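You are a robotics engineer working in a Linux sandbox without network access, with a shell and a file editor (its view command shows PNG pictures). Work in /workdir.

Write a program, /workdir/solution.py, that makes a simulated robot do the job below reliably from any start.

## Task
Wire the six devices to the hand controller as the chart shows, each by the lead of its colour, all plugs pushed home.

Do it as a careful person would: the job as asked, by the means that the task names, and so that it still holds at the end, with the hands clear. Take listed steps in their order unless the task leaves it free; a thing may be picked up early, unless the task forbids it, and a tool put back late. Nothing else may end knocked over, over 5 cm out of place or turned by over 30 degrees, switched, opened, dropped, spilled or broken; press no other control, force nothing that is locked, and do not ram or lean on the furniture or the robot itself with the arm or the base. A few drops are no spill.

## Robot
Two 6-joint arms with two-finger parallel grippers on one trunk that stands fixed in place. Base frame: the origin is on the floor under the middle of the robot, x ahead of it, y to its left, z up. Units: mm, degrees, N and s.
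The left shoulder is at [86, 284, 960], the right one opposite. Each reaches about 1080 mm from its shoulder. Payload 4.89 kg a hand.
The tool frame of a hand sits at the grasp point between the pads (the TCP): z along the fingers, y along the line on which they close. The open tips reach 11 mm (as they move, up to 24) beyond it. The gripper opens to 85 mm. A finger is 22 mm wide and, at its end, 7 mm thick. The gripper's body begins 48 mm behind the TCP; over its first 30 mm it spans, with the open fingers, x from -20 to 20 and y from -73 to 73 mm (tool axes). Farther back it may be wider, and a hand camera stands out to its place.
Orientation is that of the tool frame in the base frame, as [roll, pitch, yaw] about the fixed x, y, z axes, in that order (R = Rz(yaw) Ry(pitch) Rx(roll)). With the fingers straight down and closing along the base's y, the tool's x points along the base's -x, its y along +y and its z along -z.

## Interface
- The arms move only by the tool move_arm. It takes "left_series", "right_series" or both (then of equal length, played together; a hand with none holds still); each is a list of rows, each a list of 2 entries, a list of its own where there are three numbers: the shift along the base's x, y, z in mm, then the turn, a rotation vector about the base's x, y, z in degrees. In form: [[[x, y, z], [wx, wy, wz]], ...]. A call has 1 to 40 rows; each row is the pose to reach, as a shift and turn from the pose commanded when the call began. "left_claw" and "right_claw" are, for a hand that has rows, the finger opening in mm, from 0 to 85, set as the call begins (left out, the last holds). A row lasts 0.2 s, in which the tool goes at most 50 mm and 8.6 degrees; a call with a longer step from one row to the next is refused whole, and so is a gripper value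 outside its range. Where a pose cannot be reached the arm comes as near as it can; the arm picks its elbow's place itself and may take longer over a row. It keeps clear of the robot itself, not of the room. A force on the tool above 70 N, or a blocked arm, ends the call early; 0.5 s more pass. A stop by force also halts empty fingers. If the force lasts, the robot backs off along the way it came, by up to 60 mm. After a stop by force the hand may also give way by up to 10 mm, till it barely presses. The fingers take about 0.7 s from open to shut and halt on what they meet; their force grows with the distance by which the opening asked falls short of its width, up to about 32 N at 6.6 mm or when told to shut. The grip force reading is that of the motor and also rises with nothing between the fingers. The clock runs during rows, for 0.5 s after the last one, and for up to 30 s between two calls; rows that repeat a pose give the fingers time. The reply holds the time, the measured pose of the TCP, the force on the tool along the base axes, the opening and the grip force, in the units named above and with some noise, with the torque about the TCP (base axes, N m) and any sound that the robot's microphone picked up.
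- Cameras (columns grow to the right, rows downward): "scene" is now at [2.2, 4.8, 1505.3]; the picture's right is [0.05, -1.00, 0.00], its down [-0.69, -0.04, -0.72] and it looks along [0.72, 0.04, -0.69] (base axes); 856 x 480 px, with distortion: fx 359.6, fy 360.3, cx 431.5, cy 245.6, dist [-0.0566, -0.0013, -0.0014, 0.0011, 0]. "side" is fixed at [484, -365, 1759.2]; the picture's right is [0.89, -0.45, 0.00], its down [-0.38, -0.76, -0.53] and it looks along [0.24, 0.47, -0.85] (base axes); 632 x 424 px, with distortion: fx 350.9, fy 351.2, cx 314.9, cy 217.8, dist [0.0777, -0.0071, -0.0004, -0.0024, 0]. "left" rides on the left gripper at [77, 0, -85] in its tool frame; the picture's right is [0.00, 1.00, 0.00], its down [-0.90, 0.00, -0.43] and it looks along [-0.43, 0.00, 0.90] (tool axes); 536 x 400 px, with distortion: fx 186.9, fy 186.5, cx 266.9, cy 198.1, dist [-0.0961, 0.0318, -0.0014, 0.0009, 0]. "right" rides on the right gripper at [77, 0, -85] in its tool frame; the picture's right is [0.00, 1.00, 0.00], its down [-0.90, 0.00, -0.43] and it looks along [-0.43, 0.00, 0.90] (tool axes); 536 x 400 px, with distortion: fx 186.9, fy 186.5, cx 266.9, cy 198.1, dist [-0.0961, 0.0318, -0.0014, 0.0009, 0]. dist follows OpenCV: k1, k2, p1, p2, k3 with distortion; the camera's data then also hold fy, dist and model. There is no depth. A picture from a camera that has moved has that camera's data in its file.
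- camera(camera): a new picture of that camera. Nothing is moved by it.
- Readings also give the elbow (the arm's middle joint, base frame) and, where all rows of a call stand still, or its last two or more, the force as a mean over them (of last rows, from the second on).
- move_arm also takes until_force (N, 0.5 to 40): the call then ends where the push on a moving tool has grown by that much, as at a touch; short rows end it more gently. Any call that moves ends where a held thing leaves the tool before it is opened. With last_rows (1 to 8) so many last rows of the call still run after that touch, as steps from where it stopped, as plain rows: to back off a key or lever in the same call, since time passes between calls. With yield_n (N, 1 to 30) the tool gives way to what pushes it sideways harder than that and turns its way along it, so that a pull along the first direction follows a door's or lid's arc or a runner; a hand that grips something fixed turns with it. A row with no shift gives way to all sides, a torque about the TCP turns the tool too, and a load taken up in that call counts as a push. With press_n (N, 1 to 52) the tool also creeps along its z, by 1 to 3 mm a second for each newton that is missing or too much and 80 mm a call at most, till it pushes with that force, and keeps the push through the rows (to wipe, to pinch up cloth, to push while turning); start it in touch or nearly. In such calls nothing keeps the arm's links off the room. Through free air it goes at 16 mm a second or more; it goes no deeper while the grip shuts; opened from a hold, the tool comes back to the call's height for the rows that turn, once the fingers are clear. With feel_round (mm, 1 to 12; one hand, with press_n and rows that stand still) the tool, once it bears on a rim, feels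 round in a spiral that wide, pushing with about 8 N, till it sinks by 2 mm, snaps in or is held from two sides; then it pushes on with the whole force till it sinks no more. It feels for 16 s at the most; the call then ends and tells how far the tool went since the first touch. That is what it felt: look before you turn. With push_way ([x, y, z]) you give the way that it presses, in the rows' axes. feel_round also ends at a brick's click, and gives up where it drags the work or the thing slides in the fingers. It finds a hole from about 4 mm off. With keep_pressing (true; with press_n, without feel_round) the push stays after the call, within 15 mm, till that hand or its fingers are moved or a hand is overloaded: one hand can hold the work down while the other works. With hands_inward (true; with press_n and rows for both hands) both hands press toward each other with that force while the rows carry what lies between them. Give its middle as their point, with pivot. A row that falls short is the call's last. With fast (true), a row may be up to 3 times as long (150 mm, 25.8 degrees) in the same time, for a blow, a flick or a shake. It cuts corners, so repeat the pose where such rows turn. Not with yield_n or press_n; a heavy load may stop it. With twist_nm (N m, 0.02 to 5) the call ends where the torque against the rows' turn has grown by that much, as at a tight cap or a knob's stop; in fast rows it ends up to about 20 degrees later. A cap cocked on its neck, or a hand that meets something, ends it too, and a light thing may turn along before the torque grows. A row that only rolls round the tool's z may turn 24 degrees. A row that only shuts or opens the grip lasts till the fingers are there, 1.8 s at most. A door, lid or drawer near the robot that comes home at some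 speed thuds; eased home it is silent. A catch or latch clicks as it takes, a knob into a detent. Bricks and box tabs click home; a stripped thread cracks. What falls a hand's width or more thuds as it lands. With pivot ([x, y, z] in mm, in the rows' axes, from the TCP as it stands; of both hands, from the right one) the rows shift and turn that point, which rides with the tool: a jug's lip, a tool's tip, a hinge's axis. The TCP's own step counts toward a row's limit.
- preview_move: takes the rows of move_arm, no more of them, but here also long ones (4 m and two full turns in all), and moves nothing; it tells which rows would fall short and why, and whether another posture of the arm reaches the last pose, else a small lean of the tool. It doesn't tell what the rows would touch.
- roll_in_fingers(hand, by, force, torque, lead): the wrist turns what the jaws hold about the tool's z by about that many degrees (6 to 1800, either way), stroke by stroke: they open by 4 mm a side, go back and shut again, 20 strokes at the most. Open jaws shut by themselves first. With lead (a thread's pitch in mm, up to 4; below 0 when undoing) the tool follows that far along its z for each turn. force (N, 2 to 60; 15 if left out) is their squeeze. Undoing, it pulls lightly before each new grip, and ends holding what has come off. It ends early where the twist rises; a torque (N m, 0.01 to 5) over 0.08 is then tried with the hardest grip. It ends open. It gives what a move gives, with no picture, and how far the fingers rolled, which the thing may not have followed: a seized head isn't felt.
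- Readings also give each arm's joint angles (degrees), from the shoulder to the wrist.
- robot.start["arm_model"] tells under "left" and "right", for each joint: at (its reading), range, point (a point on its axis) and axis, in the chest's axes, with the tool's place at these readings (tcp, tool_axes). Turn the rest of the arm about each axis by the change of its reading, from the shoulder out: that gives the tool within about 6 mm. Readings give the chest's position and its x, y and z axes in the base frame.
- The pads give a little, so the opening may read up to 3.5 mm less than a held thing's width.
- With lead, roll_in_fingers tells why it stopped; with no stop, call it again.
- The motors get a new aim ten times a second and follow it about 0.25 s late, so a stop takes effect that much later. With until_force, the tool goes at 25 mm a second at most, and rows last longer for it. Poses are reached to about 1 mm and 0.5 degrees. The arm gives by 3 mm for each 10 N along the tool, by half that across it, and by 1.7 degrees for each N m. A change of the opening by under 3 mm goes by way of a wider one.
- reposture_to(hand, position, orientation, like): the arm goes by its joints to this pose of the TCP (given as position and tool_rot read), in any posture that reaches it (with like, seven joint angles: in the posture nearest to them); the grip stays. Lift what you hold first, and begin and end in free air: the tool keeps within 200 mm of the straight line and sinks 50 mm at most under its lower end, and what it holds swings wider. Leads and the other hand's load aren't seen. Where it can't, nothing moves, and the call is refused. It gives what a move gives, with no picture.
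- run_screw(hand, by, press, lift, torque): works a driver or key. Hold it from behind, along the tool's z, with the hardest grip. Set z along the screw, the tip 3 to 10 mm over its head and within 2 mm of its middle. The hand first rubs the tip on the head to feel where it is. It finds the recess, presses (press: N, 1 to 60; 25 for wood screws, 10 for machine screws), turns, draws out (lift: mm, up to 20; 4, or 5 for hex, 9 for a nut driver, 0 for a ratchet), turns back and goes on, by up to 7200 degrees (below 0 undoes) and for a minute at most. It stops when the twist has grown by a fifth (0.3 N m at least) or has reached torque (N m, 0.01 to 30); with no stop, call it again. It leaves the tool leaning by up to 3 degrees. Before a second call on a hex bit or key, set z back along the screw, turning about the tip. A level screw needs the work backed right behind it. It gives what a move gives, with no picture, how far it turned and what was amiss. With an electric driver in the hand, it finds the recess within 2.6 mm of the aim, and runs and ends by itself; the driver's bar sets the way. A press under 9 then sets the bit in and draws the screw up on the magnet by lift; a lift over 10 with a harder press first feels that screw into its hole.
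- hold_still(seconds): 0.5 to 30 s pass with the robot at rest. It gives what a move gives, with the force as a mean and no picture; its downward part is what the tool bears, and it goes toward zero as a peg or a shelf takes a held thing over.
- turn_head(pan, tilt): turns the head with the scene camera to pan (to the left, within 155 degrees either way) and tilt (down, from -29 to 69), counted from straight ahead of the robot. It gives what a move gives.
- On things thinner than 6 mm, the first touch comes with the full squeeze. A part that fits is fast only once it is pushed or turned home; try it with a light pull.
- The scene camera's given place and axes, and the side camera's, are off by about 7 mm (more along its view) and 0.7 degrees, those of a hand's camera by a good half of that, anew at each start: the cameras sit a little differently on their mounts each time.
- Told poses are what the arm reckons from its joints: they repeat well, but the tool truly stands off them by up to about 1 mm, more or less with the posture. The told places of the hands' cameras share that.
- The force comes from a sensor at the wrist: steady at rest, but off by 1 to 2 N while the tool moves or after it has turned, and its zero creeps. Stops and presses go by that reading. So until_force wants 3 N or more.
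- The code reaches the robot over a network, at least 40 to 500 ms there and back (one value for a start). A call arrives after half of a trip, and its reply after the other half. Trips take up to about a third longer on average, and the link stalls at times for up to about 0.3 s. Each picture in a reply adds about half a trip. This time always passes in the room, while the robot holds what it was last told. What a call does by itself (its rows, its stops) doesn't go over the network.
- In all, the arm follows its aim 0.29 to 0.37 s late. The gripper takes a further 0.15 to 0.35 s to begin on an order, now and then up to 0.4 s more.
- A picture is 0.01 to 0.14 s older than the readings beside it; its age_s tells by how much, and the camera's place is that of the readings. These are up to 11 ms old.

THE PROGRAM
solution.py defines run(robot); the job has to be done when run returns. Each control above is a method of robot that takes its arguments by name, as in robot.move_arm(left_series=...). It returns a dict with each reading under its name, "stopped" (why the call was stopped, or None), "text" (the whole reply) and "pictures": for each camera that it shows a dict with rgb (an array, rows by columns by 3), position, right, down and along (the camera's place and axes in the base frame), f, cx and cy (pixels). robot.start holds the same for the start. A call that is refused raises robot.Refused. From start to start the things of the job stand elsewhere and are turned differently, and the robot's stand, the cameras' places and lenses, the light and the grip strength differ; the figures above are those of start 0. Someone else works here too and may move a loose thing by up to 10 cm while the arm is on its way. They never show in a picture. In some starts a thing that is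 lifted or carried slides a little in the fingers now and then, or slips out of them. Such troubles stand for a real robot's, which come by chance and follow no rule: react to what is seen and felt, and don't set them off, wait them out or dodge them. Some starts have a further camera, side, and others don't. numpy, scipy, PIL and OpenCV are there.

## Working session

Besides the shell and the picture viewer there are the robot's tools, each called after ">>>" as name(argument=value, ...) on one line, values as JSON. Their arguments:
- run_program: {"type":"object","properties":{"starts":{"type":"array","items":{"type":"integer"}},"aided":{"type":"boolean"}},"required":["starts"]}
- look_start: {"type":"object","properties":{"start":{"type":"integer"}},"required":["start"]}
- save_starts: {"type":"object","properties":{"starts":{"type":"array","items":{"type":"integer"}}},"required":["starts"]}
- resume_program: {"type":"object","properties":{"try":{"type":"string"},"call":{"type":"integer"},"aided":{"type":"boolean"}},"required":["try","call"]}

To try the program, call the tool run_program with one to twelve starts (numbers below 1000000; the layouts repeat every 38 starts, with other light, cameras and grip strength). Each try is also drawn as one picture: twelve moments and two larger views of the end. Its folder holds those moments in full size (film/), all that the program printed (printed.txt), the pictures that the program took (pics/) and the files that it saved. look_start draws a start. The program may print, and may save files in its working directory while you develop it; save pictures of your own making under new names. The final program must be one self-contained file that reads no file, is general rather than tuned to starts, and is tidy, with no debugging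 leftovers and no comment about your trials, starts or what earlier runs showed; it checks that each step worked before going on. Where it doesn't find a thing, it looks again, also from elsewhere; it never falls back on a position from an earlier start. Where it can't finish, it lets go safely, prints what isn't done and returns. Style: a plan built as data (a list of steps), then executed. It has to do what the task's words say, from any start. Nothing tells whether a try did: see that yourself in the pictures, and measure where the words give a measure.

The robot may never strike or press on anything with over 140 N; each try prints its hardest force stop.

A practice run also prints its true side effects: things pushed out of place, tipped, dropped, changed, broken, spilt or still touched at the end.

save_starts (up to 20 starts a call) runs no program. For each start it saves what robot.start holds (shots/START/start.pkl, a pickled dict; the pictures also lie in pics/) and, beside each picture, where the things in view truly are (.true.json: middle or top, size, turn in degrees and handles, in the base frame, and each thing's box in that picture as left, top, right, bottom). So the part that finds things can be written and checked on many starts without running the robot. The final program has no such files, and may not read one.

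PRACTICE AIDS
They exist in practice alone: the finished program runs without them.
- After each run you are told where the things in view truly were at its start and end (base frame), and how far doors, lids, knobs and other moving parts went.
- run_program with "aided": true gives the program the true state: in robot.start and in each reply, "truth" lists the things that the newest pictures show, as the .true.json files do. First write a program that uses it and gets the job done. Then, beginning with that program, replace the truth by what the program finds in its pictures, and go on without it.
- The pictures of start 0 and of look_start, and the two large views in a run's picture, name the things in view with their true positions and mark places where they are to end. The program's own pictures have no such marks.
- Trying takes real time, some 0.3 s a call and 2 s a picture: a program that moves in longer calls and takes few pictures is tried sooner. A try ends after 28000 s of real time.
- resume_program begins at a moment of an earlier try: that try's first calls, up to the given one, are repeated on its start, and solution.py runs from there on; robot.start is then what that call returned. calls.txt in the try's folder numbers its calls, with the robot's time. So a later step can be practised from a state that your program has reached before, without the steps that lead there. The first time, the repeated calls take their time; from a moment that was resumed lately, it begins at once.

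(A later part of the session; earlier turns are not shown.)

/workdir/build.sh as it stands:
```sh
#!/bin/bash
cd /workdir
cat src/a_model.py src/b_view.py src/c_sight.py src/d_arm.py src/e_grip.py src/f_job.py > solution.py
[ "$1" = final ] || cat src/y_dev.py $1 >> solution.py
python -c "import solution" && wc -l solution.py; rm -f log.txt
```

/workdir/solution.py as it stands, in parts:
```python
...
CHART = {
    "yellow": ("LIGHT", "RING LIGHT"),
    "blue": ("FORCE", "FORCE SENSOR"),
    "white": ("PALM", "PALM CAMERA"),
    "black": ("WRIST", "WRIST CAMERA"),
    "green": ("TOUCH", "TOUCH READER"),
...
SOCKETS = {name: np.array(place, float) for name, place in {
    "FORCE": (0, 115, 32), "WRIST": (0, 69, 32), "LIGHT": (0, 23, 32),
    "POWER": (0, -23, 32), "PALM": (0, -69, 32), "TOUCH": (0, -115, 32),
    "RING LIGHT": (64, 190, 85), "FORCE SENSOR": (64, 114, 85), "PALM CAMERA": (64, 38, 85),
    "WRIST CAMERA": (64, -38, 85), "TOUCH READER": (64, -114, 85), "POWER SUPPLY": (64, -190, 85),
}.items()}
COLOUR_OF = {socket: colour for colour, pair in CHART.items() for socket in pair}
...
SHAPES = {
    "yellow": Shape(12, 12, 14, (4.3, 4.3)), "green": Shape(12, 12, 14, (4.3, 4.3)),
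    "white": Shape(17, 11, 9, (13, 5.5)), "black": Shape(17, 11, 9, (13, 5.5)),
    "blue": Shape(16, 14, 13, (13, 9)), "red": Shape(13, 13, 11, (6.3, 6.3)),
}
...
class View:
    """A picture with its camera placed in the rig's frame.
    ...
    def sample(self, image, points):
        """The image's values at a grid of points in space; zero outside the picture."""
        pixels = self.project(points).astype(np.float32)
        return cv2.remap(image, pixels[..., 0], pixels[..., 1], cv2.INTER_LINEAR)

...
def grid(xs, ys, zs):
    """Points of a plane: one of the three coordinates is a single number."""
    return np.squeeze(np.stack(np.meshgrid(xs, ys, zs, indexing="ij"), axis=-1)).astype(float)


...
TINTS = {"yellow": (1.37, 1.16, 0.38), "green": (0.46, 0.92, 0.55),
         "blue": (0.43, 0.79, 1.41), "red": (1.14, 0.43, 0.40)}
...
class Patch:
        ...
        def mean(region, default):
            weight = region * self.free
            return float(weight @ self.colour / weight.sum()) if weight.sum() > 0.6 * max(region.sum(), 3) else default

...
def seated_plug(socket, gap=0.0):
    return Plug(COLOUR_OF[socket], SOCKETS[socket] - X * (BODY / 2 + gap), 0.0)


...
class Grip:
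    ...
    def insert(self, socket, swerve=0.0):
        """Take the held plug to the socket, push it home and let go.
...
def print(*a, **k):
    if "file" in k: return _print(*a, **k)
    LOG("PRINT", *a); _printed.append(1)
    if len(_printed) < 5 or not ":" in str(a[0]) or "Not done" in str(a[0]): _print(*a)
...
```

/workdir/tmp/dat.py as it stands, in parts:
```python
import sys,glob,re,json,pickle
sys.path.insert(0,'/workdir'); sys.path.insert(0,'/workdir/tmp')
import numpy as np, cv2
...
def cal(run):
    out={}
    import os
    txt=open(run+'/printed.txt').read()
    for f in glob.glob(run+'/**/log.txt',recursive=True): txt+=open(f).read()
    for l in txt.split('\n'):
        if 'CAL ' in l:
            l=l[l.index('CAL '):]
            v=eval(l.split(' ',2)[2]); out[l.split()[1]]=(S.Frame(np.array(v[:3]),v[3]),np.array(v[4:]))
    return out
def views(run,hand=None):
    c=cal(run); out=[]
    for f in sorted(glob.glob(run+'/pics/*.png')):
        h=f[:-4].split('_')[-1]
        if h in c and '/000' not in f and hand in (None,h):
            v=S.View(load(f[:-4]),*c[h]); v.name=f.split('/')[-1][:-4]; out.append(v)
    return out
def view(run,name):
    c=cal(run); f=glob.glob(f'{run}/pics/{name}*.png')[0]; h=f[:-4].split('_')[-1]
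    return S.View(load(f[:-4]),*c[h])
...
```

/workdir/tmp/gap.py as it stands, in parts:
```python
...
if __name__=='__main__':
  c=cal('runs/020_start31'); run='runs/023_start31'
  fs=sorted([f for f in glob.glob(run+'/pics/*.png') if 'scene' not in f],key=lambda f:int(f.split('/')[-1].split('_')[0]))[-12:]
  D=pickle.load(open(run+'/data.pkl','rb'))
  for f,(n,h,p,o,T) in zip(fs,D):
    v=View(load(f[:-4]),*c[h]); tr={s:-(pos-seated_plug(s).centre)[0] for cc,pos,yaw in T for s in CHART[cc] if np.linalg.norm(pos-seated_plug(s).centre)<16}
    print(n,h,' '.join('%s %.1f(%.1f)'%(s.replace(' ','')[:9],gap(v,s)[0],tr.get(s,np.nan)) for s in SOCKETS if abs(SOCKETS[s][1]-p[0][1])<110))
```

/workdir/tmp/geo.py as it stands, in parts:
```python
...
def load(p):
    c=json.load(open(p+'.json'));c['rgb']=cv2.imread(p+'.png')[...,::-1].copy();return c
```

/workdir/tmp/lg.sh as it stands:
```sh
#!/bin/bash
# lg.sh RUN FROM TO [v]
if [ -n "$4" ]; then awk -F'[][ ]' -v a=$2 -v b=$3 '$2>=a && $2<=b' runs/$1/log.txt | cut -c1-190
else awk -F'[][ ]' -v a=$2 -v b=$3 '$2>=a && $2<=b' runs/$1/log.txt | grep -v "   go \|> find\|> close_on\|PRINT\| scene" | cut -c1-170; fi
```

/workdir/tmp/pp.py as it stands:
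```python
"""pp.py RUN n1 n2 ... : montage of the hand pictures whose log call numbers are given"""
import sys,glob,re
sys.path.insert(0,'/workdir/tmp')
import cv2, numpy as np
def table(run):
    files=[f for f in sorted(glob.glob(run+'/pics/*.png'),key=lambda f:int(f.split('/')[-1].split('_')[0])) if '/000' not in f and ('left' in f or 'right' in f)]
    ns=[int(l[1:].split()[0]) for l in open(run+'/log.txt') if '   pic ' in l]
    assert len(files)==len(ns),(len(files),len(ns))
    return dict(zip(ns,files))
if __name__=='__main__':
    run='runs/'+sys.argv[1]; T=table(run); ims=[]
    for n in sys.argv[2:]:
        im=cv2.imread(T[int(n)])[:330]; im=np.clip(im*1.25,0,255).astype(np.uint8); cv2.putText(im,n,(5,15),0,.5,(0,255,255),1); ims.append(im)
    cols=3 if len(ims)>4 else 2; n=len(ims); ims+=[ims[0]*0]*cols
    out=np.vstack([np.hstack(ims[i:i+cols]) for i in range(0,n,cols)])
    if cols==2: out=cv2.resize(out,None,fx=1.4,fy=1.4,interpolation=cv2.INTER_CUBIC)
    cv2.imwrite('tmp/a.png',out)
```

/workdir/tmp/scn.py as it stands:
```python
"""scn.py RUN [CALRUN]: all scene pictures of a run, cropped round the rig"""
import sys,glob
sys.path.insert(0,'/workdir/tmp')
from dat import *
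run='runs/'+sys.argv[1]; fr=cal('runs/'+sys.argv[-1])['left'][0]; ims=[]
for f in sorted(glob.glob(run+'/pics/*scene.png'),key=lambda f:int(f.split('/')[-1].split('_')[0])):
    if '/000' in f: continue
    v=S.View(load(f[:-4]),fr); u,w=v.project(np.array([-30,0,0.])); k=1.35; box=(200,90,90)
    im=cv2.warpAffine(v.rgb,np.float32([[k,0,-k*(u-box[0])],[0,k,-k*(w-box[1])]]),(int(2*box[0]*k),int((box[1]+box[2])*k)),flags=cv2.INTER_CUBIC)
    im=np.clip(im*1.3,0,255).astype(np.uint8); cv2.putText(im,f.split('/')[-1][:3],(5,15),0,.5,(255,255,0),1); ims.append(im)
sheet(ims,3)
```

```bash
cd /workdir && cat > tmp/gap3.py <<'EOF'
import sys,glob,pickle,re; sys.path.insert(0,'/workdir/tmp')
from dat import *
from solution import *
from pp import table
def pg(view, socket, tol=0.3, q=70):
    colour = COLOUR_OF[socket]
    if colour in TINTS:
        own = np.log(TINTS[colour]) - np.log(TINTS[colour]).mean()
        own /= own @ own
    else:
        own = np.full(3, 1 if colour == "white" else -1) / 3
    xs, shape = np.arange(-24, 1, 0.25), SHAPES[colour]
    top = SOCKETS[socket] + grid(xs, np.linspace(-0.3, 0.3, 7) * shape.width, shape.height / 2)
    level = np.log(view.sample(view.rgb.astype(np.float32) + 10, top)) @ own
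    shown = level > np.percentile(level, 75) - tol
    return -np.percentile(np.where(shown, xs[:, None], xs[0]).max(axis=0), q)
c=cal('runs/020_start31'); run='runs/023_start31'
fs=sorted([f for f in glob.glob(run+'/pics/*.png') if 'scene' not in f],key=lambda f:int(f.split('/')[-1].split('_')[0]))[-12:]
D=pickle.load(open(run+'/data.pkl','rb'))
for f,(n,h,p,o,T) in list(zip(fs,D))[4:8]:
    v=View(load(f[:-4]),*c[h]); tr={s:-(pos-seated_plug(s).centre)[0] for cc,pos,yaw in T for s in CHART[cc] if np.linalg.norm(pos-seated_plug(s).centre)<16}
    print(n,h,' '.join('%s %.1f(%.1f)'%(s.replace(' ','')[:9],pg(v,s),tr.get(s,np.nan)) for s in SOCKETS if abs(SOCKETS[s][1]-p[0][1])<110))
G={}
for run in sorted(glob.glob('runs/024_*')):
    c=cal(run)
    try: T=table(run)
    except AssertionError: continue
    for l in open(run+'/log.txt'):
        m=re.match(r'\[(\d+) \d+\]    gap ([A-Z ]+) (-?[\d.]+)',l)
        if m:
            f=T[int(m[1])]; g=pg(View(load(f[:-4]),*c[f[:-4].split('_')[-1]]),m[2]); G.setdefault(m[2],[]).append(g)
            if g>1.7: print(run,m[1],m[2],round(g,1),m[3])
for s in G: print(s,np.percentile(G[s],[0,5,50,95,100]).round(1))
EOF
python tmp/gap3.py
```

```text
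80 left FORCE 1.8(2.1) WRIST 1.0(2.0) RINGLIGHT 1.2(-3.3) FORCESENS 4.5(4.1)
83 left FORCE 1.8(2.1) WRIST 0.5(2.0) LIGHT 1.5(2.4) POWER 3.0(nan) FORCESENS 4.2(4.1) PALMCAMER 3.5(3.0) WRISTCAME 1.0(3.9)
86 right LIGHT 1.5(2.2) POWER 2.5(nan) PALM 1.8(0.8) TOUCH 0.2(0.3) PALMCAMER 3.5(2.7) WRISTCAME 0.8(3.8) TOUCHREAD 9.4(9.3)
88 right PALM 1.5(0.8) TOUCH 0.2(0.3) TOUCHREAD 9.5(9.3) POWERSUPP 0.5(nan)
runs/024_start35 357 RING LIGHT 1.8 1.0
runs/024_start35 364 POWER SUPPLY 2.0 1.5
runs/024_start35 364 TOUCH READER 1.8 1.0
runs/024_start37 337 RING LIGHT 1.8 1.25
runs/024_start40 319 RING LIGHT 1.8 1.25
runs/024_start43 316 RING LIGHT 1.8 1.5
runs/024_start48 391 RING LIGHT 1.8 1.5
runs/024_start50 315 RING LIGHT 1.8 1.25
runs/024_start55 334 RING LIGHT 2.0 1.0
runs/024_start55 336 PALM CAMERA 1.8 1.5
runs/024_start55 339 PALM CAMERA 1.7 1.25
runs/024_start55 341 POWER SUPPLY 1.8 1.0
runs/024_start55 341 TOUCH READER 1.8 1.0
runs/024_start59 319 RING LIGHT 1.7 2.0
runs/024_start59 324 TOUCH READER 2.0 1.75
runs/024_start59 326 POWER SUPPLY 1.7 1.0
runs/024_start59 349 TOUCH READER 2.0 1.75
runs/024_start59 376 TOUCH READER 1.8 1.5
runs/024_start59 401 POWER SUPPLY 2.0 1.25
runs/024_start59 401 TOUCH READER 1.8 1.5
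runs/024_start59 403 TOUCH READER 1.8 1.25
runs/024_start59 429 POWER SUPPLY 1.8 1.5
runs/024_start59 456 POWER SUPPLY 2.0 1.5
runs/024_start59 456 TOUCH READER 1.7 1.25
runs/024_start59 458 TOUCH READER 1.8 1.5
runs/024_start59 463 FORCE 4.1 12.25
runs/024_start59 485 TOUCH READER 2.0 1.75
runs/024_start59 490 FORCE 3.1 11.5
runs/024_start59 512 TOUCH READER 2.0 1.75
FORCE [-0.8 -0.8 -0.2  0.7  4.1]
FORCE SENSOR [0.  0.2 0.8 1.5 1.5]
RING LIGHT [1.  1.2 1.5 1.8 2. ]
WRIST [-0.8 -0.8 -0.5 -0.2 -0.2]
LIGHT [-0.   0.2  0.8  1.3  1.5]
PALM CAMERA [0.5 0.8 1.2 1.5 1.8]
POWER [-0.2 -0.   0.7  1.   1.2]
WRIST CAMERA [-0.3 -0.   0.2  0.8  1. ]
PALM [0.5 0.5 1.  1.3 1.5]
TOUCH [-0.5 -0.3  0.2  0.8  1. ]
TOUCH READER [0.5 1.  1.5 2.  2. ]
POWER SUPPLY [0.8 1.  1.5 2.  2. ]
```

```bash
cd /workdir && sed -i '/fills in cables that cross the plug/d' src/c_sight.py && ./build.sh && python tmp/mock.py 0.08 0 6
```

```text
1416 solution.py
ok 6 of 6
```

>>> run_program(starts=[38,39,41,42,45,46,47,49,51,52,53,54], aided=true)

```text
start 38: the program ran to its end; ended at 929 s after 332 calls; force stops 0; side effects: none; picture: runs/025_start38/film.png
truly, at the start (base frame, mm): yellow lead middle [804.0, -214.0, 743.0]; yellow plug middle [898.0, -218.0, 746.0], turned -105.0 degrees; yellow plug middle [935.0, -263.0, 746.0], turned -98.0 degrees; blue lead middle [829.0, 420.0, 743.0]; blue plug middle [919.0, 423.0, 747.0], turned -76.0 degrees; blue plug middle [964.0, 469.0, 747.0], turned -76.0 degrees; white lead middle [823.0, 657.0, 742.0]; white plug middle [901.0, 615.0, 745.0], turned -105.0 degrees; white plug middle [963.0, 634.0, 745.0], turned -105.0 degrees; black lead middle [807.0, -159.0, 743.0]; black plug middle [883.0, -120.0, 745.0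], turned -76.0 degrees; black plug middle [948.0, -135.0, 745.0], turned -80.0 degrees; green lead middle [670.0, 521.0, 742.0]; green plug middle [760.0, 511.0, 746.0], turned -84.0 degrees; green plug middle [811.0, 550.0, 746.0], turned -84.0 degrees; red lead middle [656.0, -311.0, 742.0]
truly, at the end (base frame, mm): yellow lead middle [720.0, 263.0, 775.0]; yellow plug middle [777.0, 173.0, 772.0], turned -90.0 degrees; yellow plug middle [841.0, 340.0, 825.0], turned -90.0 degrees; blue lead middle [720.0, 289.0, 770.0]; blue plug middle [841.0, 263.0, 825.0], turned -90.0 degrees; blue plug middle [777.0, 265.0, 772.0], turned -90.0 degrees; white lead middle [702.0, 148.0, 774.0]; white plug middle [775.0, 81.0, 772.0], turned -90.0 degrees; white plug middle [838.0, 188.0, 826.0], turned -90.0 degrees; black lead middle [703.0, 152.0, 772.0]; black plug middle [775.0, 219.0, 772.0], turned -90.0 degrees; black plug middle [839.0, 112.0, 825.0], turned -90.0 degrees; green lead middle [705.0, 62.0, 774.0]; green plug middle [777.0, 35.0, 772.0], turned -90.0 degrees; green plug middle [841.0, 36.0, 825.0], turned -90.0 degrees; red lead middle [707.0, 35.0, 772.0]
All twelve plugs are home.
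clock 928.5 calls 332

start 39: the program ran to its end; ended at 843 s after 333 calls; force stops 0; side effects: none; picture: runs/025_start39/film.png
truly, at the start (base frame, mm): yellow lead middle [633.0, -459.0, 742.0]; yellow plug middle [714.0, -419.0, 746.0], turned -77.0 degrees; yellow plug middle [775.0, -439.0, 746.0], turned -77.0 degrees; blue lead middle [776.0, 236.0, 743.0]; blue plug middle [866.0, 239.0, 747.0], turned -75.0 degrees; blue plug middle [910.0, 286.0, 747.0], turned -75.0 degrees; white lead middle [736.0, 483.0, 742.0]; white plug middle [806.0, 429.0, 745.0], turned -114.0 degrees; white plug middle [870.0, 438.0, 745.0], turned -114.0 degrees; black lead middle [694.0, -355.0, 742.0]; black plug middle [776.0, -320.0, 745.0], turned -80.0 degrees; black plug middle [836.0, -344.0, 745.0], turned -80.0 degrees; green lead middle [679.0, 292.0, 742.0]; green plug middle [769.0, 293.0, 746.0], turned -76.0 degrees; green plug middle [815.0, 339.0, 746.0], turned -76.0 degrees; red lead middle [799.0, -528.0, 742.0]
truly, at the end (base frame, mm): yellow lead middle [708.0, 65.0, 783.0]; yellow plug middle [777.0, -27.0, 772.0], turned -90.0 degrees; yellow plug middle [841.0, 140.0, 825.0], turned -87.0 degrees; blue lead middle [717.0, 82.0, 770.0]; blue plug middle [841.0, 64.0, 825.0], turned -90.0 degrees; blue plug middle [776.0, 65.0, 771.0], turned -90.0 degrees; white lead middle [701.0, -52.0, 773.0]; white plug middle [774.0, -119.0, 773.0], turned -91.0 degrees; white plug middle [838.0, -12.0, 824.0], turned -90.0 degrees; black lead middle [701.0, -44.0, 773.0]; black plug middle [774.0, 19.0, 772.0], turned -90.0 degrees; black plug middle [838.0, -88.0, 825.0], turned -90.0 degrees; green lead middle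 [705.0, -137.0, 773.0]; green plug middle [777.0, -165.0, 772.0], turned -90.0 degrees; green plug middle [841.0, -164.0, 825.0], turned -90.0 degrees; red lead middle [706.0, -166.0, 772.0]
All twelve plugs are home.
clock 843.0 calls 333

start 41: the program ran to its end; ended at 1818 s after 771 calls; force stops 0; side effects: none; picture: runs/025_start41/film.png
truly, at the start (base frame, mm): yellow lead middle [861.0, -456.0, 743.0]; yellow plug middle [948.0, -423.0, 746.0], turned -96.0 degrees; yellow plug middle [999.0, -463.0, 746.0], turned -96.0 degrees; blue lead middle [720.0, 226.0, 743.0]; blue plug middle [809.0, 210.0, 747.0], turned -88.0 degrees; blue plug middle [862.0, 247.0, 747.0], turned -88.0 degrees; white lead middle [652.0, 327.0, 744.0]; white plug middle [741.0, 339.0, 746.0], turned -67.0 degrees; white plug middle [776.0, 394.0, 745.0], turned -73.0 degrees; black lead middle [651.0, -443.0, 742.0]; black plug middle [721.0, -389.0, 745.0], turned -66.0 degrees; black plug middle [785.0, -398.0, 745.0], turned -66.0 degrees; green lead middle [611.0, 339.0, 742.0]; green plug middle [671.0, 277.0, 747.0], turned -118.0 degrees; green plug middle [744.0, 277.0, 746.0], turned -118.0 degrees; red lead middle [801.0, -602.0, 742.0]
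truly, at the end (base frame, mm): yellow lead middle [721.0, 3.0, 806.0]; yellow plug middle [777.0, -77.0, 772.0], turned -90.0 degrees; yellow plug middle [841.0, 90.0, 825.0], turned -90.0 degrees; blue lead middle [699.0, 11.0, 823.0]; blue plug middle [776.0, 14.0, 772.0], turned -89.0 degrees; blue plug middle [840.0, 13.0, 825.0], turned 92.0 degrees; white lead middle [734.0, -24.0, 798.0]; white plug middle [707.0, 139.0, 755.0], turned 46.0 degrees; white plug middle [774.0, -169.0, 773.0], turned -90.0 degrees; black lead middle [704.0, -97.0, 772.0]; black plug middle [774.0, -31.0, 772.0], turned -90.0 degrees; black plug middle [838.0, -138.0, 825.0], turned -91.0 degrees; green lead middle [707.0, -188.0, 769.0]; green plug middle [777.0, -215.0, 772.0], turned -90.0 degrees; green plug middle [841.0, -214.0, 825.0], turned -90.0 degrees; red lead middle [705.0, -215.0, 775.0]
the white lead to PALM CAMERA: the grip on the white plug reads 18.8 mm
PALM CAMERA: the plug did not go home in PALM CAMERA
PALM CAMERA: the plug did not go home in PALM CAMERA
the white lead to PALM CAMERA: the grip on the white plug reads 19.6 mm
clock 1817.6 calls 771

start 42: the program ran to its end; ended at 947 s after 354 calls; force stops 0; side effects: none; picture: runs/025_start42/film.png
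truly, at the start (base frame, mm): yellow lead middle [697.0, -384.0, 742.0]; yellow plug middle [764.0, -324.0, 746.0], turned -60.0 degrees; yellow plug middle [828.0, -326.0, 746.0], turned -60.0 degrees; blue lead middle [679.0, 411.0, 742.0]; blue plug middle [749.0, 355.0, 747.0], turned -116.0 degrees; blue plug middle [813.0, 362.0, 747.0], turned -116.0 degrees; white lead middle [697.0, 508.0, 742.0]; white plug middle [780.0, 478.0, 745.0], turned -97.0 degrees; white plug middle [839.0, 505.0, 745.0], turned -97.0 degrees; black lead middle [625.0, -154.0, 742.0]; black plug middle [713.0, -160.0, 745.0], turned -107.0 degrees; black plug middle [756.0, -209.0, 745.0], turned -107.0 degrees; green lead middle [848.0, 375.0, 744.0]; green plug middle [927.0, 326.0, 746.0], turned -94.0 degrees; green plug middle [984.0, 356.0, 746.0], turned -94.0 degrees; red lead middle [872.0, -386.0, 742.0]
truly, at the end (base frame, mm): yellow lead middle [719.0, 162.0, 776.0]; yellow plug middle [777.0, 73.0, 772.0], turned -90.0 degrees; yellow plug middle [841.0, 240.0, 825.0], turned -90.0 degrees; blue lead middle [704.0, 186.0, 771.0]; blue plug middle [776.0, 165.0, 771.0], turned -90.0 degrees; blue plug middle [841.0, 163.0, 825.0], turned -90.0 degrees; white lead middle [701.0, 49.0, 774.0]; white plug middle [774.0, -19.0, 771.0], turned -91.0 degrees; white plug middle [838.0, 87.0, 826.0], turned -90.0 degrees; black lead middle [701.0, 55.0, 774.0]; black plug middle [774.0, 119.0, 771.0], turned -90.0 degrees; black plug middle [839.0, 12.0, 825.0], turned -90.0 degrees; green lead middle [736.0, -25.0, 764.0]; green plug middle [841.0, -64.0, 825.0], turned -90.0 degrees; green plug middle [777.0, -65.0, 772.0], turned -90.0 degrees; red lead middle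 [707.0, -66.0, 772.0]
All twelve plugs are home.
clock 946.0 calls 354

start 45: the program ran to its end; ended at 878 s after 330 calls; force stops 0; side effects: none; picture: runs/025_start45/film.png
truly, at the start (base frame, mm): yellow lead middle [757.0, -489.0, 745.0]; yellow plug middle [826.0, -429.0, 746.0], turned -72.0 degrees; yellow plug middle [888.0, -444.0, 746.0], turned -72.0 degrees; blue lead middle [655.0, 267.0, 744.0]; blue plug middle [732.0, 223.0, 747.0], turned -110.0 degrees; blue plug middle [795.0, 232.0, 747.0], turned -107.0 degrees; white lead middle [698.0, 388.0, 742.0]; white plug middle [786.0, 386.0, 745.0], turned -78.0 degrees; white plug middle [833.0, 431.0, 745.0], turned -78.0 degrees; black lead middle [764.0, -395.0, 742.0]; black plug middle [849.0, -365.0, 745.0], turned -80.0 degrees; black plug middle [904.0, -391.0, 745.0], turned -81.0 degrees; green lead middle [683.0, 309.0, 742.0]; green plug middle [774.0, 297.0, 746.0], turned -86.0 degrees; green plug middle [823.0, 338.0, 746.0], turned -85.0 degrees; red lead middle [682.0, -454.0, 742.0]
truly, at the end (base frame, mm): yellow lead middle [726.0, 64.0, 775.0]; yellow plug middle [777.0, -27.0, 772.0], turned -90.0 degrees; yellow plug middle [841.0, 140.0, 825.0], turned -105.0 degrees; blue lead middle [708.0, 87.0, 766.0]; blue plug middle [776.0, 65.0, 772.0], turned -90.0 degrees; blue plug middle [840.0, 64.0, 825.0], turned -90.0 degrees; white lead middle [701.0, -53.0, 775.0]; white plug middle [774.0, -119.0, 772.0], turned -90.0 degrees; white plug middle [838.0, -12.0, 826.0], turned -90.0 degrees; black lead middle [701.0, -45.0, 774.0]; black plug middle [774.0, 19.0, 772.0], turned -90.0 degrees; black plug middle [838.0, -88.0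, 825.0], turned -90.0 degrees; green lead middle [710.0, -151.0, 767.0]; green plug middle [777.0, -165.0, 772.0], turned -90.0 degrees; green plug middle [841.0, -164.0, 825.0], turned -90.0 degrees; red lead middle [706.0, -160.0, 780.0]
All twelve plugs are home.
clock 877.2 calls 330

start 46: the program ran to its end; ended at 901 s after 336 calls; force stops 0; side effects: none; picture: runs/025_start46/film.png
truly, at the start (base frame, mm): yellow lead middle [663.0, -436.0, 744.0]; yellow plug middle [727.0, -371.0, 746.0], turned -58.0 degrees; yellow plug middle [796.0, -379.0, 746.0], turned -62.0 degrees; blue lead middle [650.0, 259.0, 742.0]; blue plug middle [735.0, 230.0, 747.0], turned -96.0 degrees; blue plug middle [793.0, 257.0, 747.0], turned -96.0 degrees; white lead middle [754.0, 533.0, 742.0]; white plug middle [818.0, 472.0, 745.0], turned -121.0 degrees; white plug middle [883.0, 473.0, 745.0], turned -121.0 degrees; black lead middle [841.0, -301.0, 742.0]; black plug middle [929.0, -300.0, 745.0], turned -103.0 degrees; black plug middle [975.0, -345.0, 745.0], turned -103.0 degrees; green lead middle [822.0, 434.0, 742.0]; green plug middle [885.0, 370.0, 746.0], turned -127.0 degrees; green plug middle [949.0, 364.0, 746.0], turned -127.0 degrees; red lead middle [689.0, -460.0, 744.0]
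truly, at the end (base frame, mm): yellow lead middle [719.0, 113.0, 777.0]; yellow plug middle [777.0, 23.0, 772.0], turned -90.0 degrees; yellow plug middle [841.0, 190.0, 825.0], turned -90.0 degrees; blue lead middle [704.0, 135.0, 772.0]; blue plug middle [777.0, 114.0, 772.0], turned -90.0 degrees; blue plug middle [841.0, 113.0, 825.0], turned -90.0 degrees; white lead middle [701.0, -4.0, 775.0]; white plug middle [774.0, -69.0, 772.0], turned -90.0 degrees; white plug middle [837.0, 37.0, 826.0], turned -90.0 degrees; black lead middle [724.0, -18.0, 779.0]; black plug middle [838.0, -39.0, 826.0], turned -90.0 degrees; black plug middle [775.0, 68.0, 772.0], turned -90.0 degrees; green lead middle [708.0, -93.0, 769.0]; green plug middle [777.0, -115.0, 772.0], turned -90.0 degrees; green plug middle [841.0, -114.0, 825.0], turned -111.0 degrees; red lead middle [706.0, -115.0, 774.0]
All twelve plugs are home.
clock 900.6 calls 336

start 47: the program ran to its end; ended at 880 s after 363 calls; force stops 0; side effects: none; picture: runs/025_start47/film.png
truly, at the start (base frame, mm): yellow lead middle [727.0, -406.0, 742.0]; yellow plug middle [807.0, -364.0, 746.0], turned -74.0 degrees; yellow plug middle [869.0, -382.0, 746.0], turned -74.0 degrees; blue lead middle [647.0, 320.0, 742.0]; blue plug middle [735.0, 301.0, 747.0], turned -90.0 degrees; blue plug middle [790.0, 336.0, 747.0], turned -90.0 degrees; white lead middle [617.0, 461.0, 741.0]; white plug middle [704.0, 446.0, 745.0], turned -88.0 degrees; white plug middle [757.0, 482.0, 745.0], turned -87.0 degrees; black lead middle [773.0, -297.0, 742.0]; black plug middle [860.0, -285.0, 745.0], turned -95.0 degrees; black plug middle [912.0, -324.0, 745.0], turned -95.0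 degrees; green lead middle [704.0, 415.0, 742.0]; green plug middle [793.0, 403.0, 746.0], turned -86.0 degrees; green plug middle [846.0, 441.0, 746.0], turned -86.0 degrees; red lead middle [792.0, -478.0, 742.0]
truly, at the end (base frame, mm): yellow lead middle [718.0, 113.0, 778.0]; yellow plug middle [777.0, 23.0, 772.0], turned -90.0 degrees; yellow plug middle [841.0, 190.0, 825.0], turned -90.0 degrees; blue lead middle [704.0, 136.0, 772.0]; blue plug middle [777.0, 114.0, 772.0], turned -90.0 degrees; blue plug middle [841.0, 113.0, 825.0], turned -90.0 degrees; white lead middle [701.0, -3.0, 774.0]; white plug middle [774.0, -70.0, 772.0], turned -90.0 degrees; white plug middle [838.0, 37.0, 826.0], turned -90.0 degrees; black lead middle [726.0, -21.0, 777.0]; black plug middle [838.0, -38.0, 827.0], turned -90.0 degrees; black plug middle [774.0, 69.0, 772.0], turned -90.0 degrees; green lead middle [710.0, -99.0, 767.0]; green plug middle [777.0, -115.0, 772.0], turned -90.0 degrees; green plug middle [841.0, -114.0, 825.0], turned -90.0 degrees; red lead middle [706.0, -108.0, 775.0]
RING LIGHT: the plug did not go home in RING LIGHT
All twelve plugs are home.
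clock 880.2 calls 363

start 49: the program ran to its end; ended at 886 s after 334 calls; force stops 0; side effects: none; picture: runs/025_start49/film.png
truly, at the start (base frame, mm): yellow lead middle [864.0, -561.0, 742.0]; yellow plug middle [928.0, -497.0, 746.0], turned -58.0 degrees; yellow plug middle [992.0, -496.0, 746.0], turned -58.0 degrees; blue lead middle [821.0, 190.0, 743.0]; blue plug middle [908.0, 212.0, 747.0], turned -63.0 degrees; blue plug middle [942.0, 268.0, 747.0], turned -63.0 degrees; white lead middle [633.0, 316.0, 742.0]; white plug middle [719.0, 334.0, 745.0], turned -66.0 degrees; white plug middle [755.0, 387.0, 745.0], turned -66.0 degrees; black lead middle [780.0, -444.0, 742.0]; black plug middle [864.0, -417.0, 745.0], turned -85.0 degrees; black plug middle [921.0, -446.0, 745.0], turned -85.0 degrees; green lead middle [677.0, 263.0, 742.0]; green plug middle [767.0, 258.0, 746.0], turned -81.0 degrees; green plug middle [816.0, 300.0, 746.0], turned -81.0 degrees; red lead middle [615.0, -550.0, 741.0]
truly, at the end (base frame, mm): yellow lead middle [719.0, 13.0, 777.0]; yellow plug middle [777.0, -77.0, 772.0], turned -90.0 degrees; yellow plug middle [841.0, 90.0, 825.0], turned -90.0 degrees; blue lead middle [704.0, 35.0, 772.0]; blue plug middle [777.0, 15.0, 772.0], turned -90.0 degrees; blue plug middle [841.0, 13.0, 825.0], turned -90.0 degrees; white lead middle [702.0, -102.0, 775.0]; white plug middle [774.0, -169.0, 772.0], turned -90.0 degrees; white plug middle [838.0, -63.0, 826.0], turned -90.0 degrees; black lead middle [701.0, -95.0, 773.0]; black plug middle [774.0, -31.0, 772.0], turned -90.0 degrees; black plug middle [838.0, -138.0, 825.0], turned -90.0 degrees; green lead middle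 [706.0, -187.0, 773.0]; green plug middle [777.0, -215.0, 772.0], turned -90.0 degrees; green plug middle [841.0, -214.0, 825.0], turned -90.0 degrees; red lead middle [707.0, -220.0, 775.0]
All twelve plugs are home.
clock 885.1 calls 334

start 51: the program ran to its end; ended at 959 s after 396 calls; force stops 0; side effects: none; picture: runs/025_start51/film.png
truly, at the start (base frame, mm): yellow lead middle [704.0, -489.0, 742.0]; yellow plug middle [789.0, -461.0, 746.0], turned -84.0 degrees; yellow plug middle [848.0, -489.0, 746.0], turned -84.0 degrees; blue lead middle [702.0, 95.0, 742.0]; blue plug middle [791.0, 111.0, 747.0], turned -67.0 degrees; blue plug middle [828.0, 164.0, 747.0], turned -67.0 degrees; white lead middle [718.0, 411.0, 742.0]; white plug middle [798.0, 373.0, 745.0], turned -103.0 degrees; white plug middle [859.0, 393.0, 745.0], turned -103.0 degrees; black lead middle [838.0, -421.0, 742.0]; black plug middle [923.0, -399.0, 745.0], turned -89.0 degrees; black plug middle [979.0, -432.0, 745.0], turned -89.0 degrees; green lead middle [821.0, 307.0, 742.0]; green plug middle [910.0, 288.0, 746.0], turned -90.0 degrees; green plug middle [964.0, 323.0, 746.0], turned -90.0 degrees; red lead middle [736.0, -608.0, 742.0]
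truly, at the end (base frame, mm): yellow lead middle [769.0, 13.0, 778.0]; yellow plug middle [827.0, -77.0, 772.0], turned -90.0 degrees; yellow plug middle [891.0, 90.0, 825.0], turned -90.0 degrees; blue lead middle [754.0, 37.0, 772.0]; blue plug middle [827.0, 15.0, 772.0], turned -90.0 degrees; blue plug middle [891.0, 14.0, 825.0], turned -90.0 degrees; white lead middle [751.0, -102.0, 775.0]; white plug middle [824.0, -170.0, 772.0], turned -90.0 degrees; white plug middle [888.0, -63.0, 826.0], turned -90.0 degrees; black lead middle [751.0, -95.0, 774.0]; black plug middle [824.0, -31.0, 772.0], turned -90.0 degrees; black plug middle [888.0, -138.0, 825.0], turned -90.0 degrees; green lead middle [758.0, -188.0, 768.0]; green plug middle [827.0, -215.0, 772.0], turned -90.0 degrees; green plug middle [891.0, -214.0, 825.0], turned -90.0 degrees; red lead middle [755.0, -218.0, 780.0]
the green lead to TOUCH READER: something is in the way of the fingers at the green plug
the green lead to TOUCH READER: something is in the way of the fingers at the green plug
RING LIGHT: the plug did not go home in RING LIGHT
All twelve plugs are home.
clock 959.1 calls 396

start 52: the program ran to its end; ended at 815 s after 331 calls; force stops 0; side effects: none; picture: runs/025_start52/film.png
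truly, at the start (base frame, mm): yellow lead middle [706.0, -555.0, 743.0]; yellow plug middle [782.0, -508.0, 746.0], turned -71.0 degrees; yellow plug middle [848.0, -525.0, 746.0], turned -76.0 degrees; blue lead middle [806.0, 184.0, 743.0]; blue plug middle [885.0, 142.0, 747.0], turned -106.0 degrees; blue plug middle [947.0, 159.0, 747.0], turned -106.0 degrees; white lead middle [875.0, 349.0, 742.0]; white plug middle [941.0, 291.0, 745.0], turned -119.0 degrees; white plug middle [1006.0, 294.0, 745.0], turned -119.0 degrees; black lead middle [782.0, -500.0, 742.0]; black plug middle [848.0, -448.0, 745.0], turned -71.0 degrees; black plug middle [921.0, -458.0, 745.0], turned -66.0 degrees; green lead middle [677.0, 296.0, 742.0]; green plug middle [748.0, 240.0, 746.0], turned -116.0 degrees; green plug middle [812.0, 247.0, 746.0], turned -116.0 degrees; red lead middle [854.0, -579.0, 742.0]
truly, at the end (base frame, mm): yellow lead middle [717.0, -36.0, 778.0]; yellow plug middle [777.0, -127.0, 772.0], turned -90.0 degrees; yellow plug middle [841.0, 40.0, 825.0], turned -90.0 degrees; blue lead middle [704.0, -13.0, 772.0]; blue plug middle [777.0, -35.0, 772.0], turned -90.0 degrees; blue plug middle [840.0, -36.0, 825.0], turned -90.0 degrees; white lead middle [701.0, -157.0, 774.0]; white plug middle [774.0, -219.0, 772.0], turned -90.0 degrees; white plug middle [838.0, -112.0, 825.0], turned -90.0 degrees; black lead middle [701.0, -144.0, 775.0]; black plug middle [774.0, -81.0, 772.0], turned -90.0 degrees; black plug middle [838.0, -188.0, 826.0], turned -90.0 degrees; green lead middle [705.0, -243.0, 770.0]; green plug middle [777.0, -265.0, 772.0], turned -90.0 degrees; green plug middle [841.0, -264.0, 825.0], turned -90.0 degrees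; red lead middle [707.0, -261.0, 775.0]
All twelve plugs are home.
clock 814.5 calls 331

start 53: the program ran to its end; ended at 859 s after 346 calls; force stops 0; side effects: none; picture: runs/025_start53/film.png
truly, at the start (base frame, mm): yellow lead middle [849.0, -395.0, 742.0]; yellow plug middle [937.0, -375.0, 746.0], turned -90.0 degrees; yellow plug middle [992.0, -413.0, 746.0], turned -95.0 degrees; blue lead middle [844.0, 289.0, 743.0]; blue plug middle [934.0, 292.0, 747.0], turned -76.0 degrees; blue plug middle [979.0, 338.0, 747.0], turned -76.0 degrees; white lead middle [834.0, 550.0, 742.0]; white plug middle [892.0, 484.0, 745.0], turned -126.0 degrees; white plug middle [957.0, 480.0, 745.0], turned -126.0 degrees; black lead middle [817.0, -335.0, 742.0]; black plug middle [898.0, -301.0, 745.0], turned -79.0 degrees; black plug middle [959.0, -323.0, 745.0], turned -81.0 degrees; green lead middle [746.0, 349.0, 742.0]; green plug middle [836.0, 354.0, 746.0], turned -74.0 degrees; green plug middle [880.0, 402.0, 746.0], turned -74.0 degrees; red lead middle [645.0, -449.0, 739.0]
truly, at the end (base frame, mm): yellow lead middle [767.0, 114.0, 779.0]; yellow plug middle [827.0, 23.0, 772.0], turned -90.0 degrees; yellow plug middle [891.0, 190.0, 825.0], turned -90.0 degrees; blue lead middle [768.0, 131.0, 772.0]; blue plug middle [891.0, 113.0, 825.0], turned -90.0 degrees; blue plug middle [827.0, 114.0, 772.0], turned -90.0 degrees; white lead middle [752.0, -3.0, 773.0]; white plug middle [824.0, -70.0, 772.0], turned -90.0 degrees; white plug middle [888.0, 37.0, 825.0], turned -90.0 degrees; black lead middle [751.0, 5.0, 773.0]; black plug middle [824.0, 69.0, 772.0], turned -90.0 degrees; black plug middle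 [889.0, -38.0, 825.0], turned -90.0 degrees; green lead middle [755.0, -90.0, 773.0]; green plug middle [827.0, -115.0, 772.0], turned -90.0 degrees; green plug middle [891.0, -114.0, 825.0], turned -90.0 degrees; red lead middle [757.0, -118.0, 772.0]
the red lead to POWER SUPPLY: something is between the fingers and the red plug
All twelve plugs are home.
clock 859.1 calls 346

start 54: the program ran to its end; ended at 1045 s after 441 calls; force stops 0; side effects: none; picture: runs/025_start54/film.png
truly, at the start (base frame, mm): yellow lead middle [856.0, -366.0, 744.0]; yellow plug middle [936.0, -315.0, 746.0], turned -89.0 degrees; yellow plug middle [992.0, -348.0, 746.0], turned -89.0 degrees; blue lead middle [670.0, 143.0, 742.0]; blue plug middle [758.0, 162.0, 747.0], turned -65.0 degrees; blue plug middle [793.0, 215.0, 747.0], turned -65.0 degrees; white lead middle [716.0, 467.0, 742.0]; white plug middle [794.0, 427.0, 745.0], turned -104.0 degrees; white plug middle [856.0, 447.0, 745.0], turned -104.0 degrees; black lead middle [676.0, -279.0, 742.0]; black plug middle [763.0, -291.0, 745.0], turned -111.0 degrees; black plug middle [802.0, -343.0, 745.0], turned -111.0 degrees; green lead middle [859.0, 330.0, 742.0]; green plug middle [947.0, 307.0, 746.0], turned -92.0 degrees; green plug middle [1003.0, 339.0, 746.0], turned -92.0 degrees; red lead middle [919.0, -424.0, 742.0]
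truly, at the end (base frame, mm): yellow lead middle [765.0, 65.0, 780.0]; yellow plug middle [827.0, -27.0, 772.0], turned -90.0 degrees; yellow plug middle [891.0, 140.0, 825.0], turned -90.0 degrees; blue lead middle [756.0, 89.0, 769.0]; blue plug middle [827.0, 65.0, 772.0], turned -90.0 degrees; blue plug middle [891.0, 64.0, 825.0], turned -90.0 degrees; white lead middle [752.0, -52.0, 775.0]; white plug middle [824.0, -119.0, 772.0], turned -90.0 degrees; white plug middle [888.0, -12.0, 826.0], turned -90.0 degrees; black lead middle [751.0, -45.0, 776.0]; black plug middle [825.0, 19.0, 772.0], turned -90.0 degrees; black plug middle [888.0, -88.0, 826.0], turned -90.0 degrees; green lead middle [760.0, -152.0, 768.0]; green plug middle [827.0, -165.0, 772.0], turned -90.0 degrees; green plug middle [891.0, -164.0, 825.0], turned -90.0 degrees; red lead middle [756.0, -162.0, 773.0]
the green lead to TOUCH READER: something is in the way of the fingers at the green plug
the green lead to TOUCH READER: something is in the way of the fingers at the green plug
the yellow lead to RING LIGHT: something is in the way of the fingers at the yellow plug
the yellow lead to RING LIGHT: something is in the way of the fingers at the yellow plug
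All twelve plugs are home.
clock 1044.4 calls 441
```

```bash
cd /workdir; tmp/lg.sh 025_start41 240 780 | grep -v "pic \|< close_on\|is_fast\|let_go\|> examine" | cut -c1-150 | head -130
```

```text
[241 571] > hoist <right l20 c1.6> <black [-15.0, 69.0, 32.0] y0 s0.00> [-85.0, -206.0, 0.0]
[246 604] > insert <right l20 c1.6> WRIST 0
[255 622] == fill PALM 0
[259 630]       true white [-30.1, 458.0, 7.0] 52.0
[259 630] < find [<white [-29.0, 458.0, 5.5] y55 s0.85>, <white [-60.3, 414.0, 5.5] y69 s0.70>]
[261 635]       true white [-30.1, 458.0, 7.0] 52.0
[261 635] < examine [<white [-30.1, 458.5, 5.5] y52 s0.97>, ]
[265 644] > hoist <left l20 c1.6> <white [-15.0, -69.0, 32.0] y0 s0.00> [-85.0, 206.0, 0.0]
[271 680] > insert <left l20 c1.6> PALM 0
[282 706] == fill PALM CAMERA 0
[285 710] < find [<white [-136.8, 243.8, 5.5] y110 s0.85>]
[287 716]       true white [-136.6, 243.1, 10.0] 113.0
[287 716] < examine [<white [-138.6, 241.4, 5.5] y113 s0.73>, ]
[291 724] !! close_on the grip on the white plug reads 18.8 mm
[293 726] == fill PALM CAMERA 1
[296 733] < find [<white [-139.2, 242.6, 5.5] y112 s0.86>]
[298 739]       true white [-139.7, 243.1, 11.0] 122.0
[298 739] < examine [<white [-142.1, 242.0, 5.5] y117 s0.74>, ]
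[302 748] > tip_over <left l20 c1.7 EDGE> 2
[310 766] < tip_over True
[311 766] == fill PALM CAMERA 2
[325 793] < find [<white [-137.3, 242.3, 5.5] y101 s0.83>]
[325 793] > drag  <white [-137.3, 242.3, 5.5] y101 s0.83> PALM CAMERA
[328 800] < best_spot <white [-107.3, 302.3, 5.5] y101 s0.83>
[334 815] == fill PALM CAMERA 3
[337 820] < find [<white [-100.0, 278.6, 5.5] y89 s0.82>]
[339 826]       true white [-99.6, 279.1, 7.0] 113.0
[339 826] < examine [<white [-99.7, 279.9, 5.5] y88 s0.97>, ]
[343 834] > tip_over <left l20 c1.5 EDGE> 4
[351 853] < tip_over True
[352 853] == fill PALM CAMERA 4
[352 853] > start_over  white
[352 853] > grip_seated  PALM
[358 866] < grip_seated <left l20 c1.9>
[358 866] > draw_out <left l20 c1.9> PALM
[360 871] > hoist <left l20 c1.9> <white [-15.0, -69.0, 32.0] y0 s0.00> [-60.0, 206.0, 0.0]
[365 903] > insert <left l20 c1.9> PALM 0
[375 922] == fill PALM CAMERA 5
[378 926] < find [<white [-89.8, 269.4, 5.5] y98 s0.81>]
[380 932]       true white [-89.9, 266.6, 10.0] -176.0
[380 932] < examine [<white [-90.5, 273.3, 5.5] y92 s0.81>, ]
[384 940] > tip_over <left l20 c1.5 EDGE> 1
[392 958] < tip_over True
[393 958] == fill PALM CAMERA 6
[396 964]       true white [-83.9, 264.7, 11.0] 176.0
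[396 964] < find [<white [-83.0, 266.0, 5.5] y90 s0.85>]
[398 969]       true white [-83.9, 264.7, 11.0] 176.0
[398 969] < examine [<white [-83.1, 271.7, 5.5] y84 s0.82>, ]
[402 978] > tip_over <left l20 c1.4 EDGE> 2
[410 996] < tip_over True
[411 996] == fill PALM CAMERA 7
[414 1001]       true white [-81.9, 264.7, 11.0] 169.0
[425 1021] < find [<white [-81.2, 266.1, 5.5] y84 s0.86>]
[425 1021] > drag  <white [-81.2, 266.1, 5.5] y84 s0.86> PALM CAMERA
[428 1027] < best_spot <white [-81.2, 311.1, 5.5] y84 s0.86>
[434 1042] == fill PALM CAMERA 8
[448 1068] < find [<white [-85.8, 277.9, 5.5] y86 s0.86>]
[448 1068] > drag  <white [-85.8, 277.9, 5.5] y86 s0.86> PALM CAMERA
[451 1075] < best_spot <white [-115.8, 307.9, 5.5] y86 s0.86>
[458 1091] == fill PALM CAMERA 9
[458 1091] > start_over  white
[458 1091] > grip_seated  PALM
[464 1105] < grip_seated <left l20 c1.1>
[464 1105] > draw_out <left l20 c1.1> PALM
[466 1110] > hoist <left l20 c1.1> <white [-15.0, -69.0, 32.0] y0 s0.00> [-100.0, 206.0, 0.0]
[471 1142] > insert <left l20 c1.1> PALM 0
[481 1160] == fill PALM CAMERA 10
[484 1165] < find [<white [-152.0, 220.5, 5.5] y145 s0.86>]
[488 1176]       true white [-151.8, 220.2, 9.8] 145.1
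[488 1176] < examine [<white [-157.9, 224.9, 5.5] y145 s0.72>, ]
[492 1184] > insert <right l20 c1.8> PALM CAMERA 0
[511 1237] > draw_out <right l20 c1.8> PALM CAMERA
[512 1241] !! insert the plug did not go home in PALM CAMERA
[512 1241] > put_down  <right l20 c1.8> PALM CAMERA
[512 1241] < best_spot <white [-70.0, 225.0, 5.5] y70 s0.00>
[514 1246] > lay <right l20 c1.8> <white [-70.0, 225.0, 5.5] y70 s0.00>
[519 1253] == fill PALM CAMERA 11
[523 1263]       true white [-76.7, 236.0, 13.0] 127.0
[523 1263] < find [<white [-74.5, 236.7, 5.5] y81 s0.82>]
[525 1268]       true white [-76.7, 236.0, 13.0] 127.0
[525 1268] < examine [<white [-75.0, 242.0, 5.5] y75 s0.86>, ]
[529 1276] > tip_over <left l20 c1.3 EDGE> 2
[537 1295] < tip_over True
[538 1295] == fill WRIST CAMERA 0
[542 1303] < find [<black [-93.3, -215.4, 5.5] y-65 s0.87>]
[544 1308]       true black [-93.7, -216.5, 4.8] -64.9
[544 1308] < examine [<black [-94.0, -213.4, 5.5] y-65 s1.04>, ]
[548 1316] > insert <right l20 c1.7> WRIST CAMERA 0
[561 1342]       true green [-14.0, -115.0, 30.8] 0.1
[564 1345]       true yellow [-14.2, 23.0, 30.8] 0.1
[568 1354]       true blue [-14.9, 113.6, 31.0] 1.0
[571 1356]    gap FORCE -0.5
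[571 1356]    gap FORCE SENSOR 0.75
[571 1356]    gap RING LIGHT 0.75
[571 1356]    gap WRIST -0.75
[573 1359]    gap FORCE -0.0
[573 1359]    gap FORCE SENSOR 1.0
[573 1359]    gap LIGHT -0.5
[573 1359]    gap POWER -0.25
[573 1359]    gap WRIST -0.5
[573 1359]    gap WRIST CAMERA -0.0
[576 1367]    gap LIGHT -0.25
[576 1367]    gap PALM -0.0
[576 1367]    gap POWER -0.5
[576 1367]    gap TOUCH -0.75
[576 1367]    gap TOUCH READER 0.5
[576 1367]    gap WRIST CAMERA -0.25
[578 1369]    gap PALM -0.0
[578 1369]    gap POWER SUPPLY 0.75
[578 1369]    gap TOUCH -0.5
[578 1369]    gap TOUCH READER 0.5
[578 1369] == fill PALM CAMERA 0
[581 1376]       true white [-68.9, 249.9, 11.0] 154.0
[581 1376] < find [<white [-67.4, 250.9, 5.5] y69 s0.83>]
[583 1381]       true white [-68.9, 249.9, 11.0] 154.0
[583 1381] < examine [<white [-68.2, 251.0, 5.5] y65 s0.87>, ]
[587 1390] > tip_over <left l20 c1.7 EDGE> 3
[595 1408] < tip_over True
[596 1408] == fill PALM CAMERA 1
[599 1413]       true white [-65.9, 246.9, 10.0] 150.0
[610 1432] < find [<white [-64.6, 247.0, 5.5] y65 s0.86>]
[610 1432] > drag  <white [-64.6, 247.0, 5.5] y65 s0.86> PALM CAMERA
[613 1439]       true white [-65.9, 246.9, 10.0] 150.0
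[613 1439] < best_spot <white [-64.6, 307.0, 5.5] y65 s0.86>
[619 1454] == fill PALM CAMERA 2
[619 1454] > start_over  white
[619 1454] > grip_seated  PALM
[625 1468] < grip_seated <left l20 c2.4>
[625 1468] > draw_out <left l20 c2.4> PALM
[627 1473] > hoist <left l20 c2.4> <white [-15.0, -69.0, 32.0] y0 s0.00> [-85.0, 206.0, 0.0]
```

```bash
cd /workdir && python tmp/scn.py 025_start41; python -c "
import cv2; print(cv2.imread('/workdir/tmp/a.png').shape)"
```

```text
(1944, 1620, 3)
```

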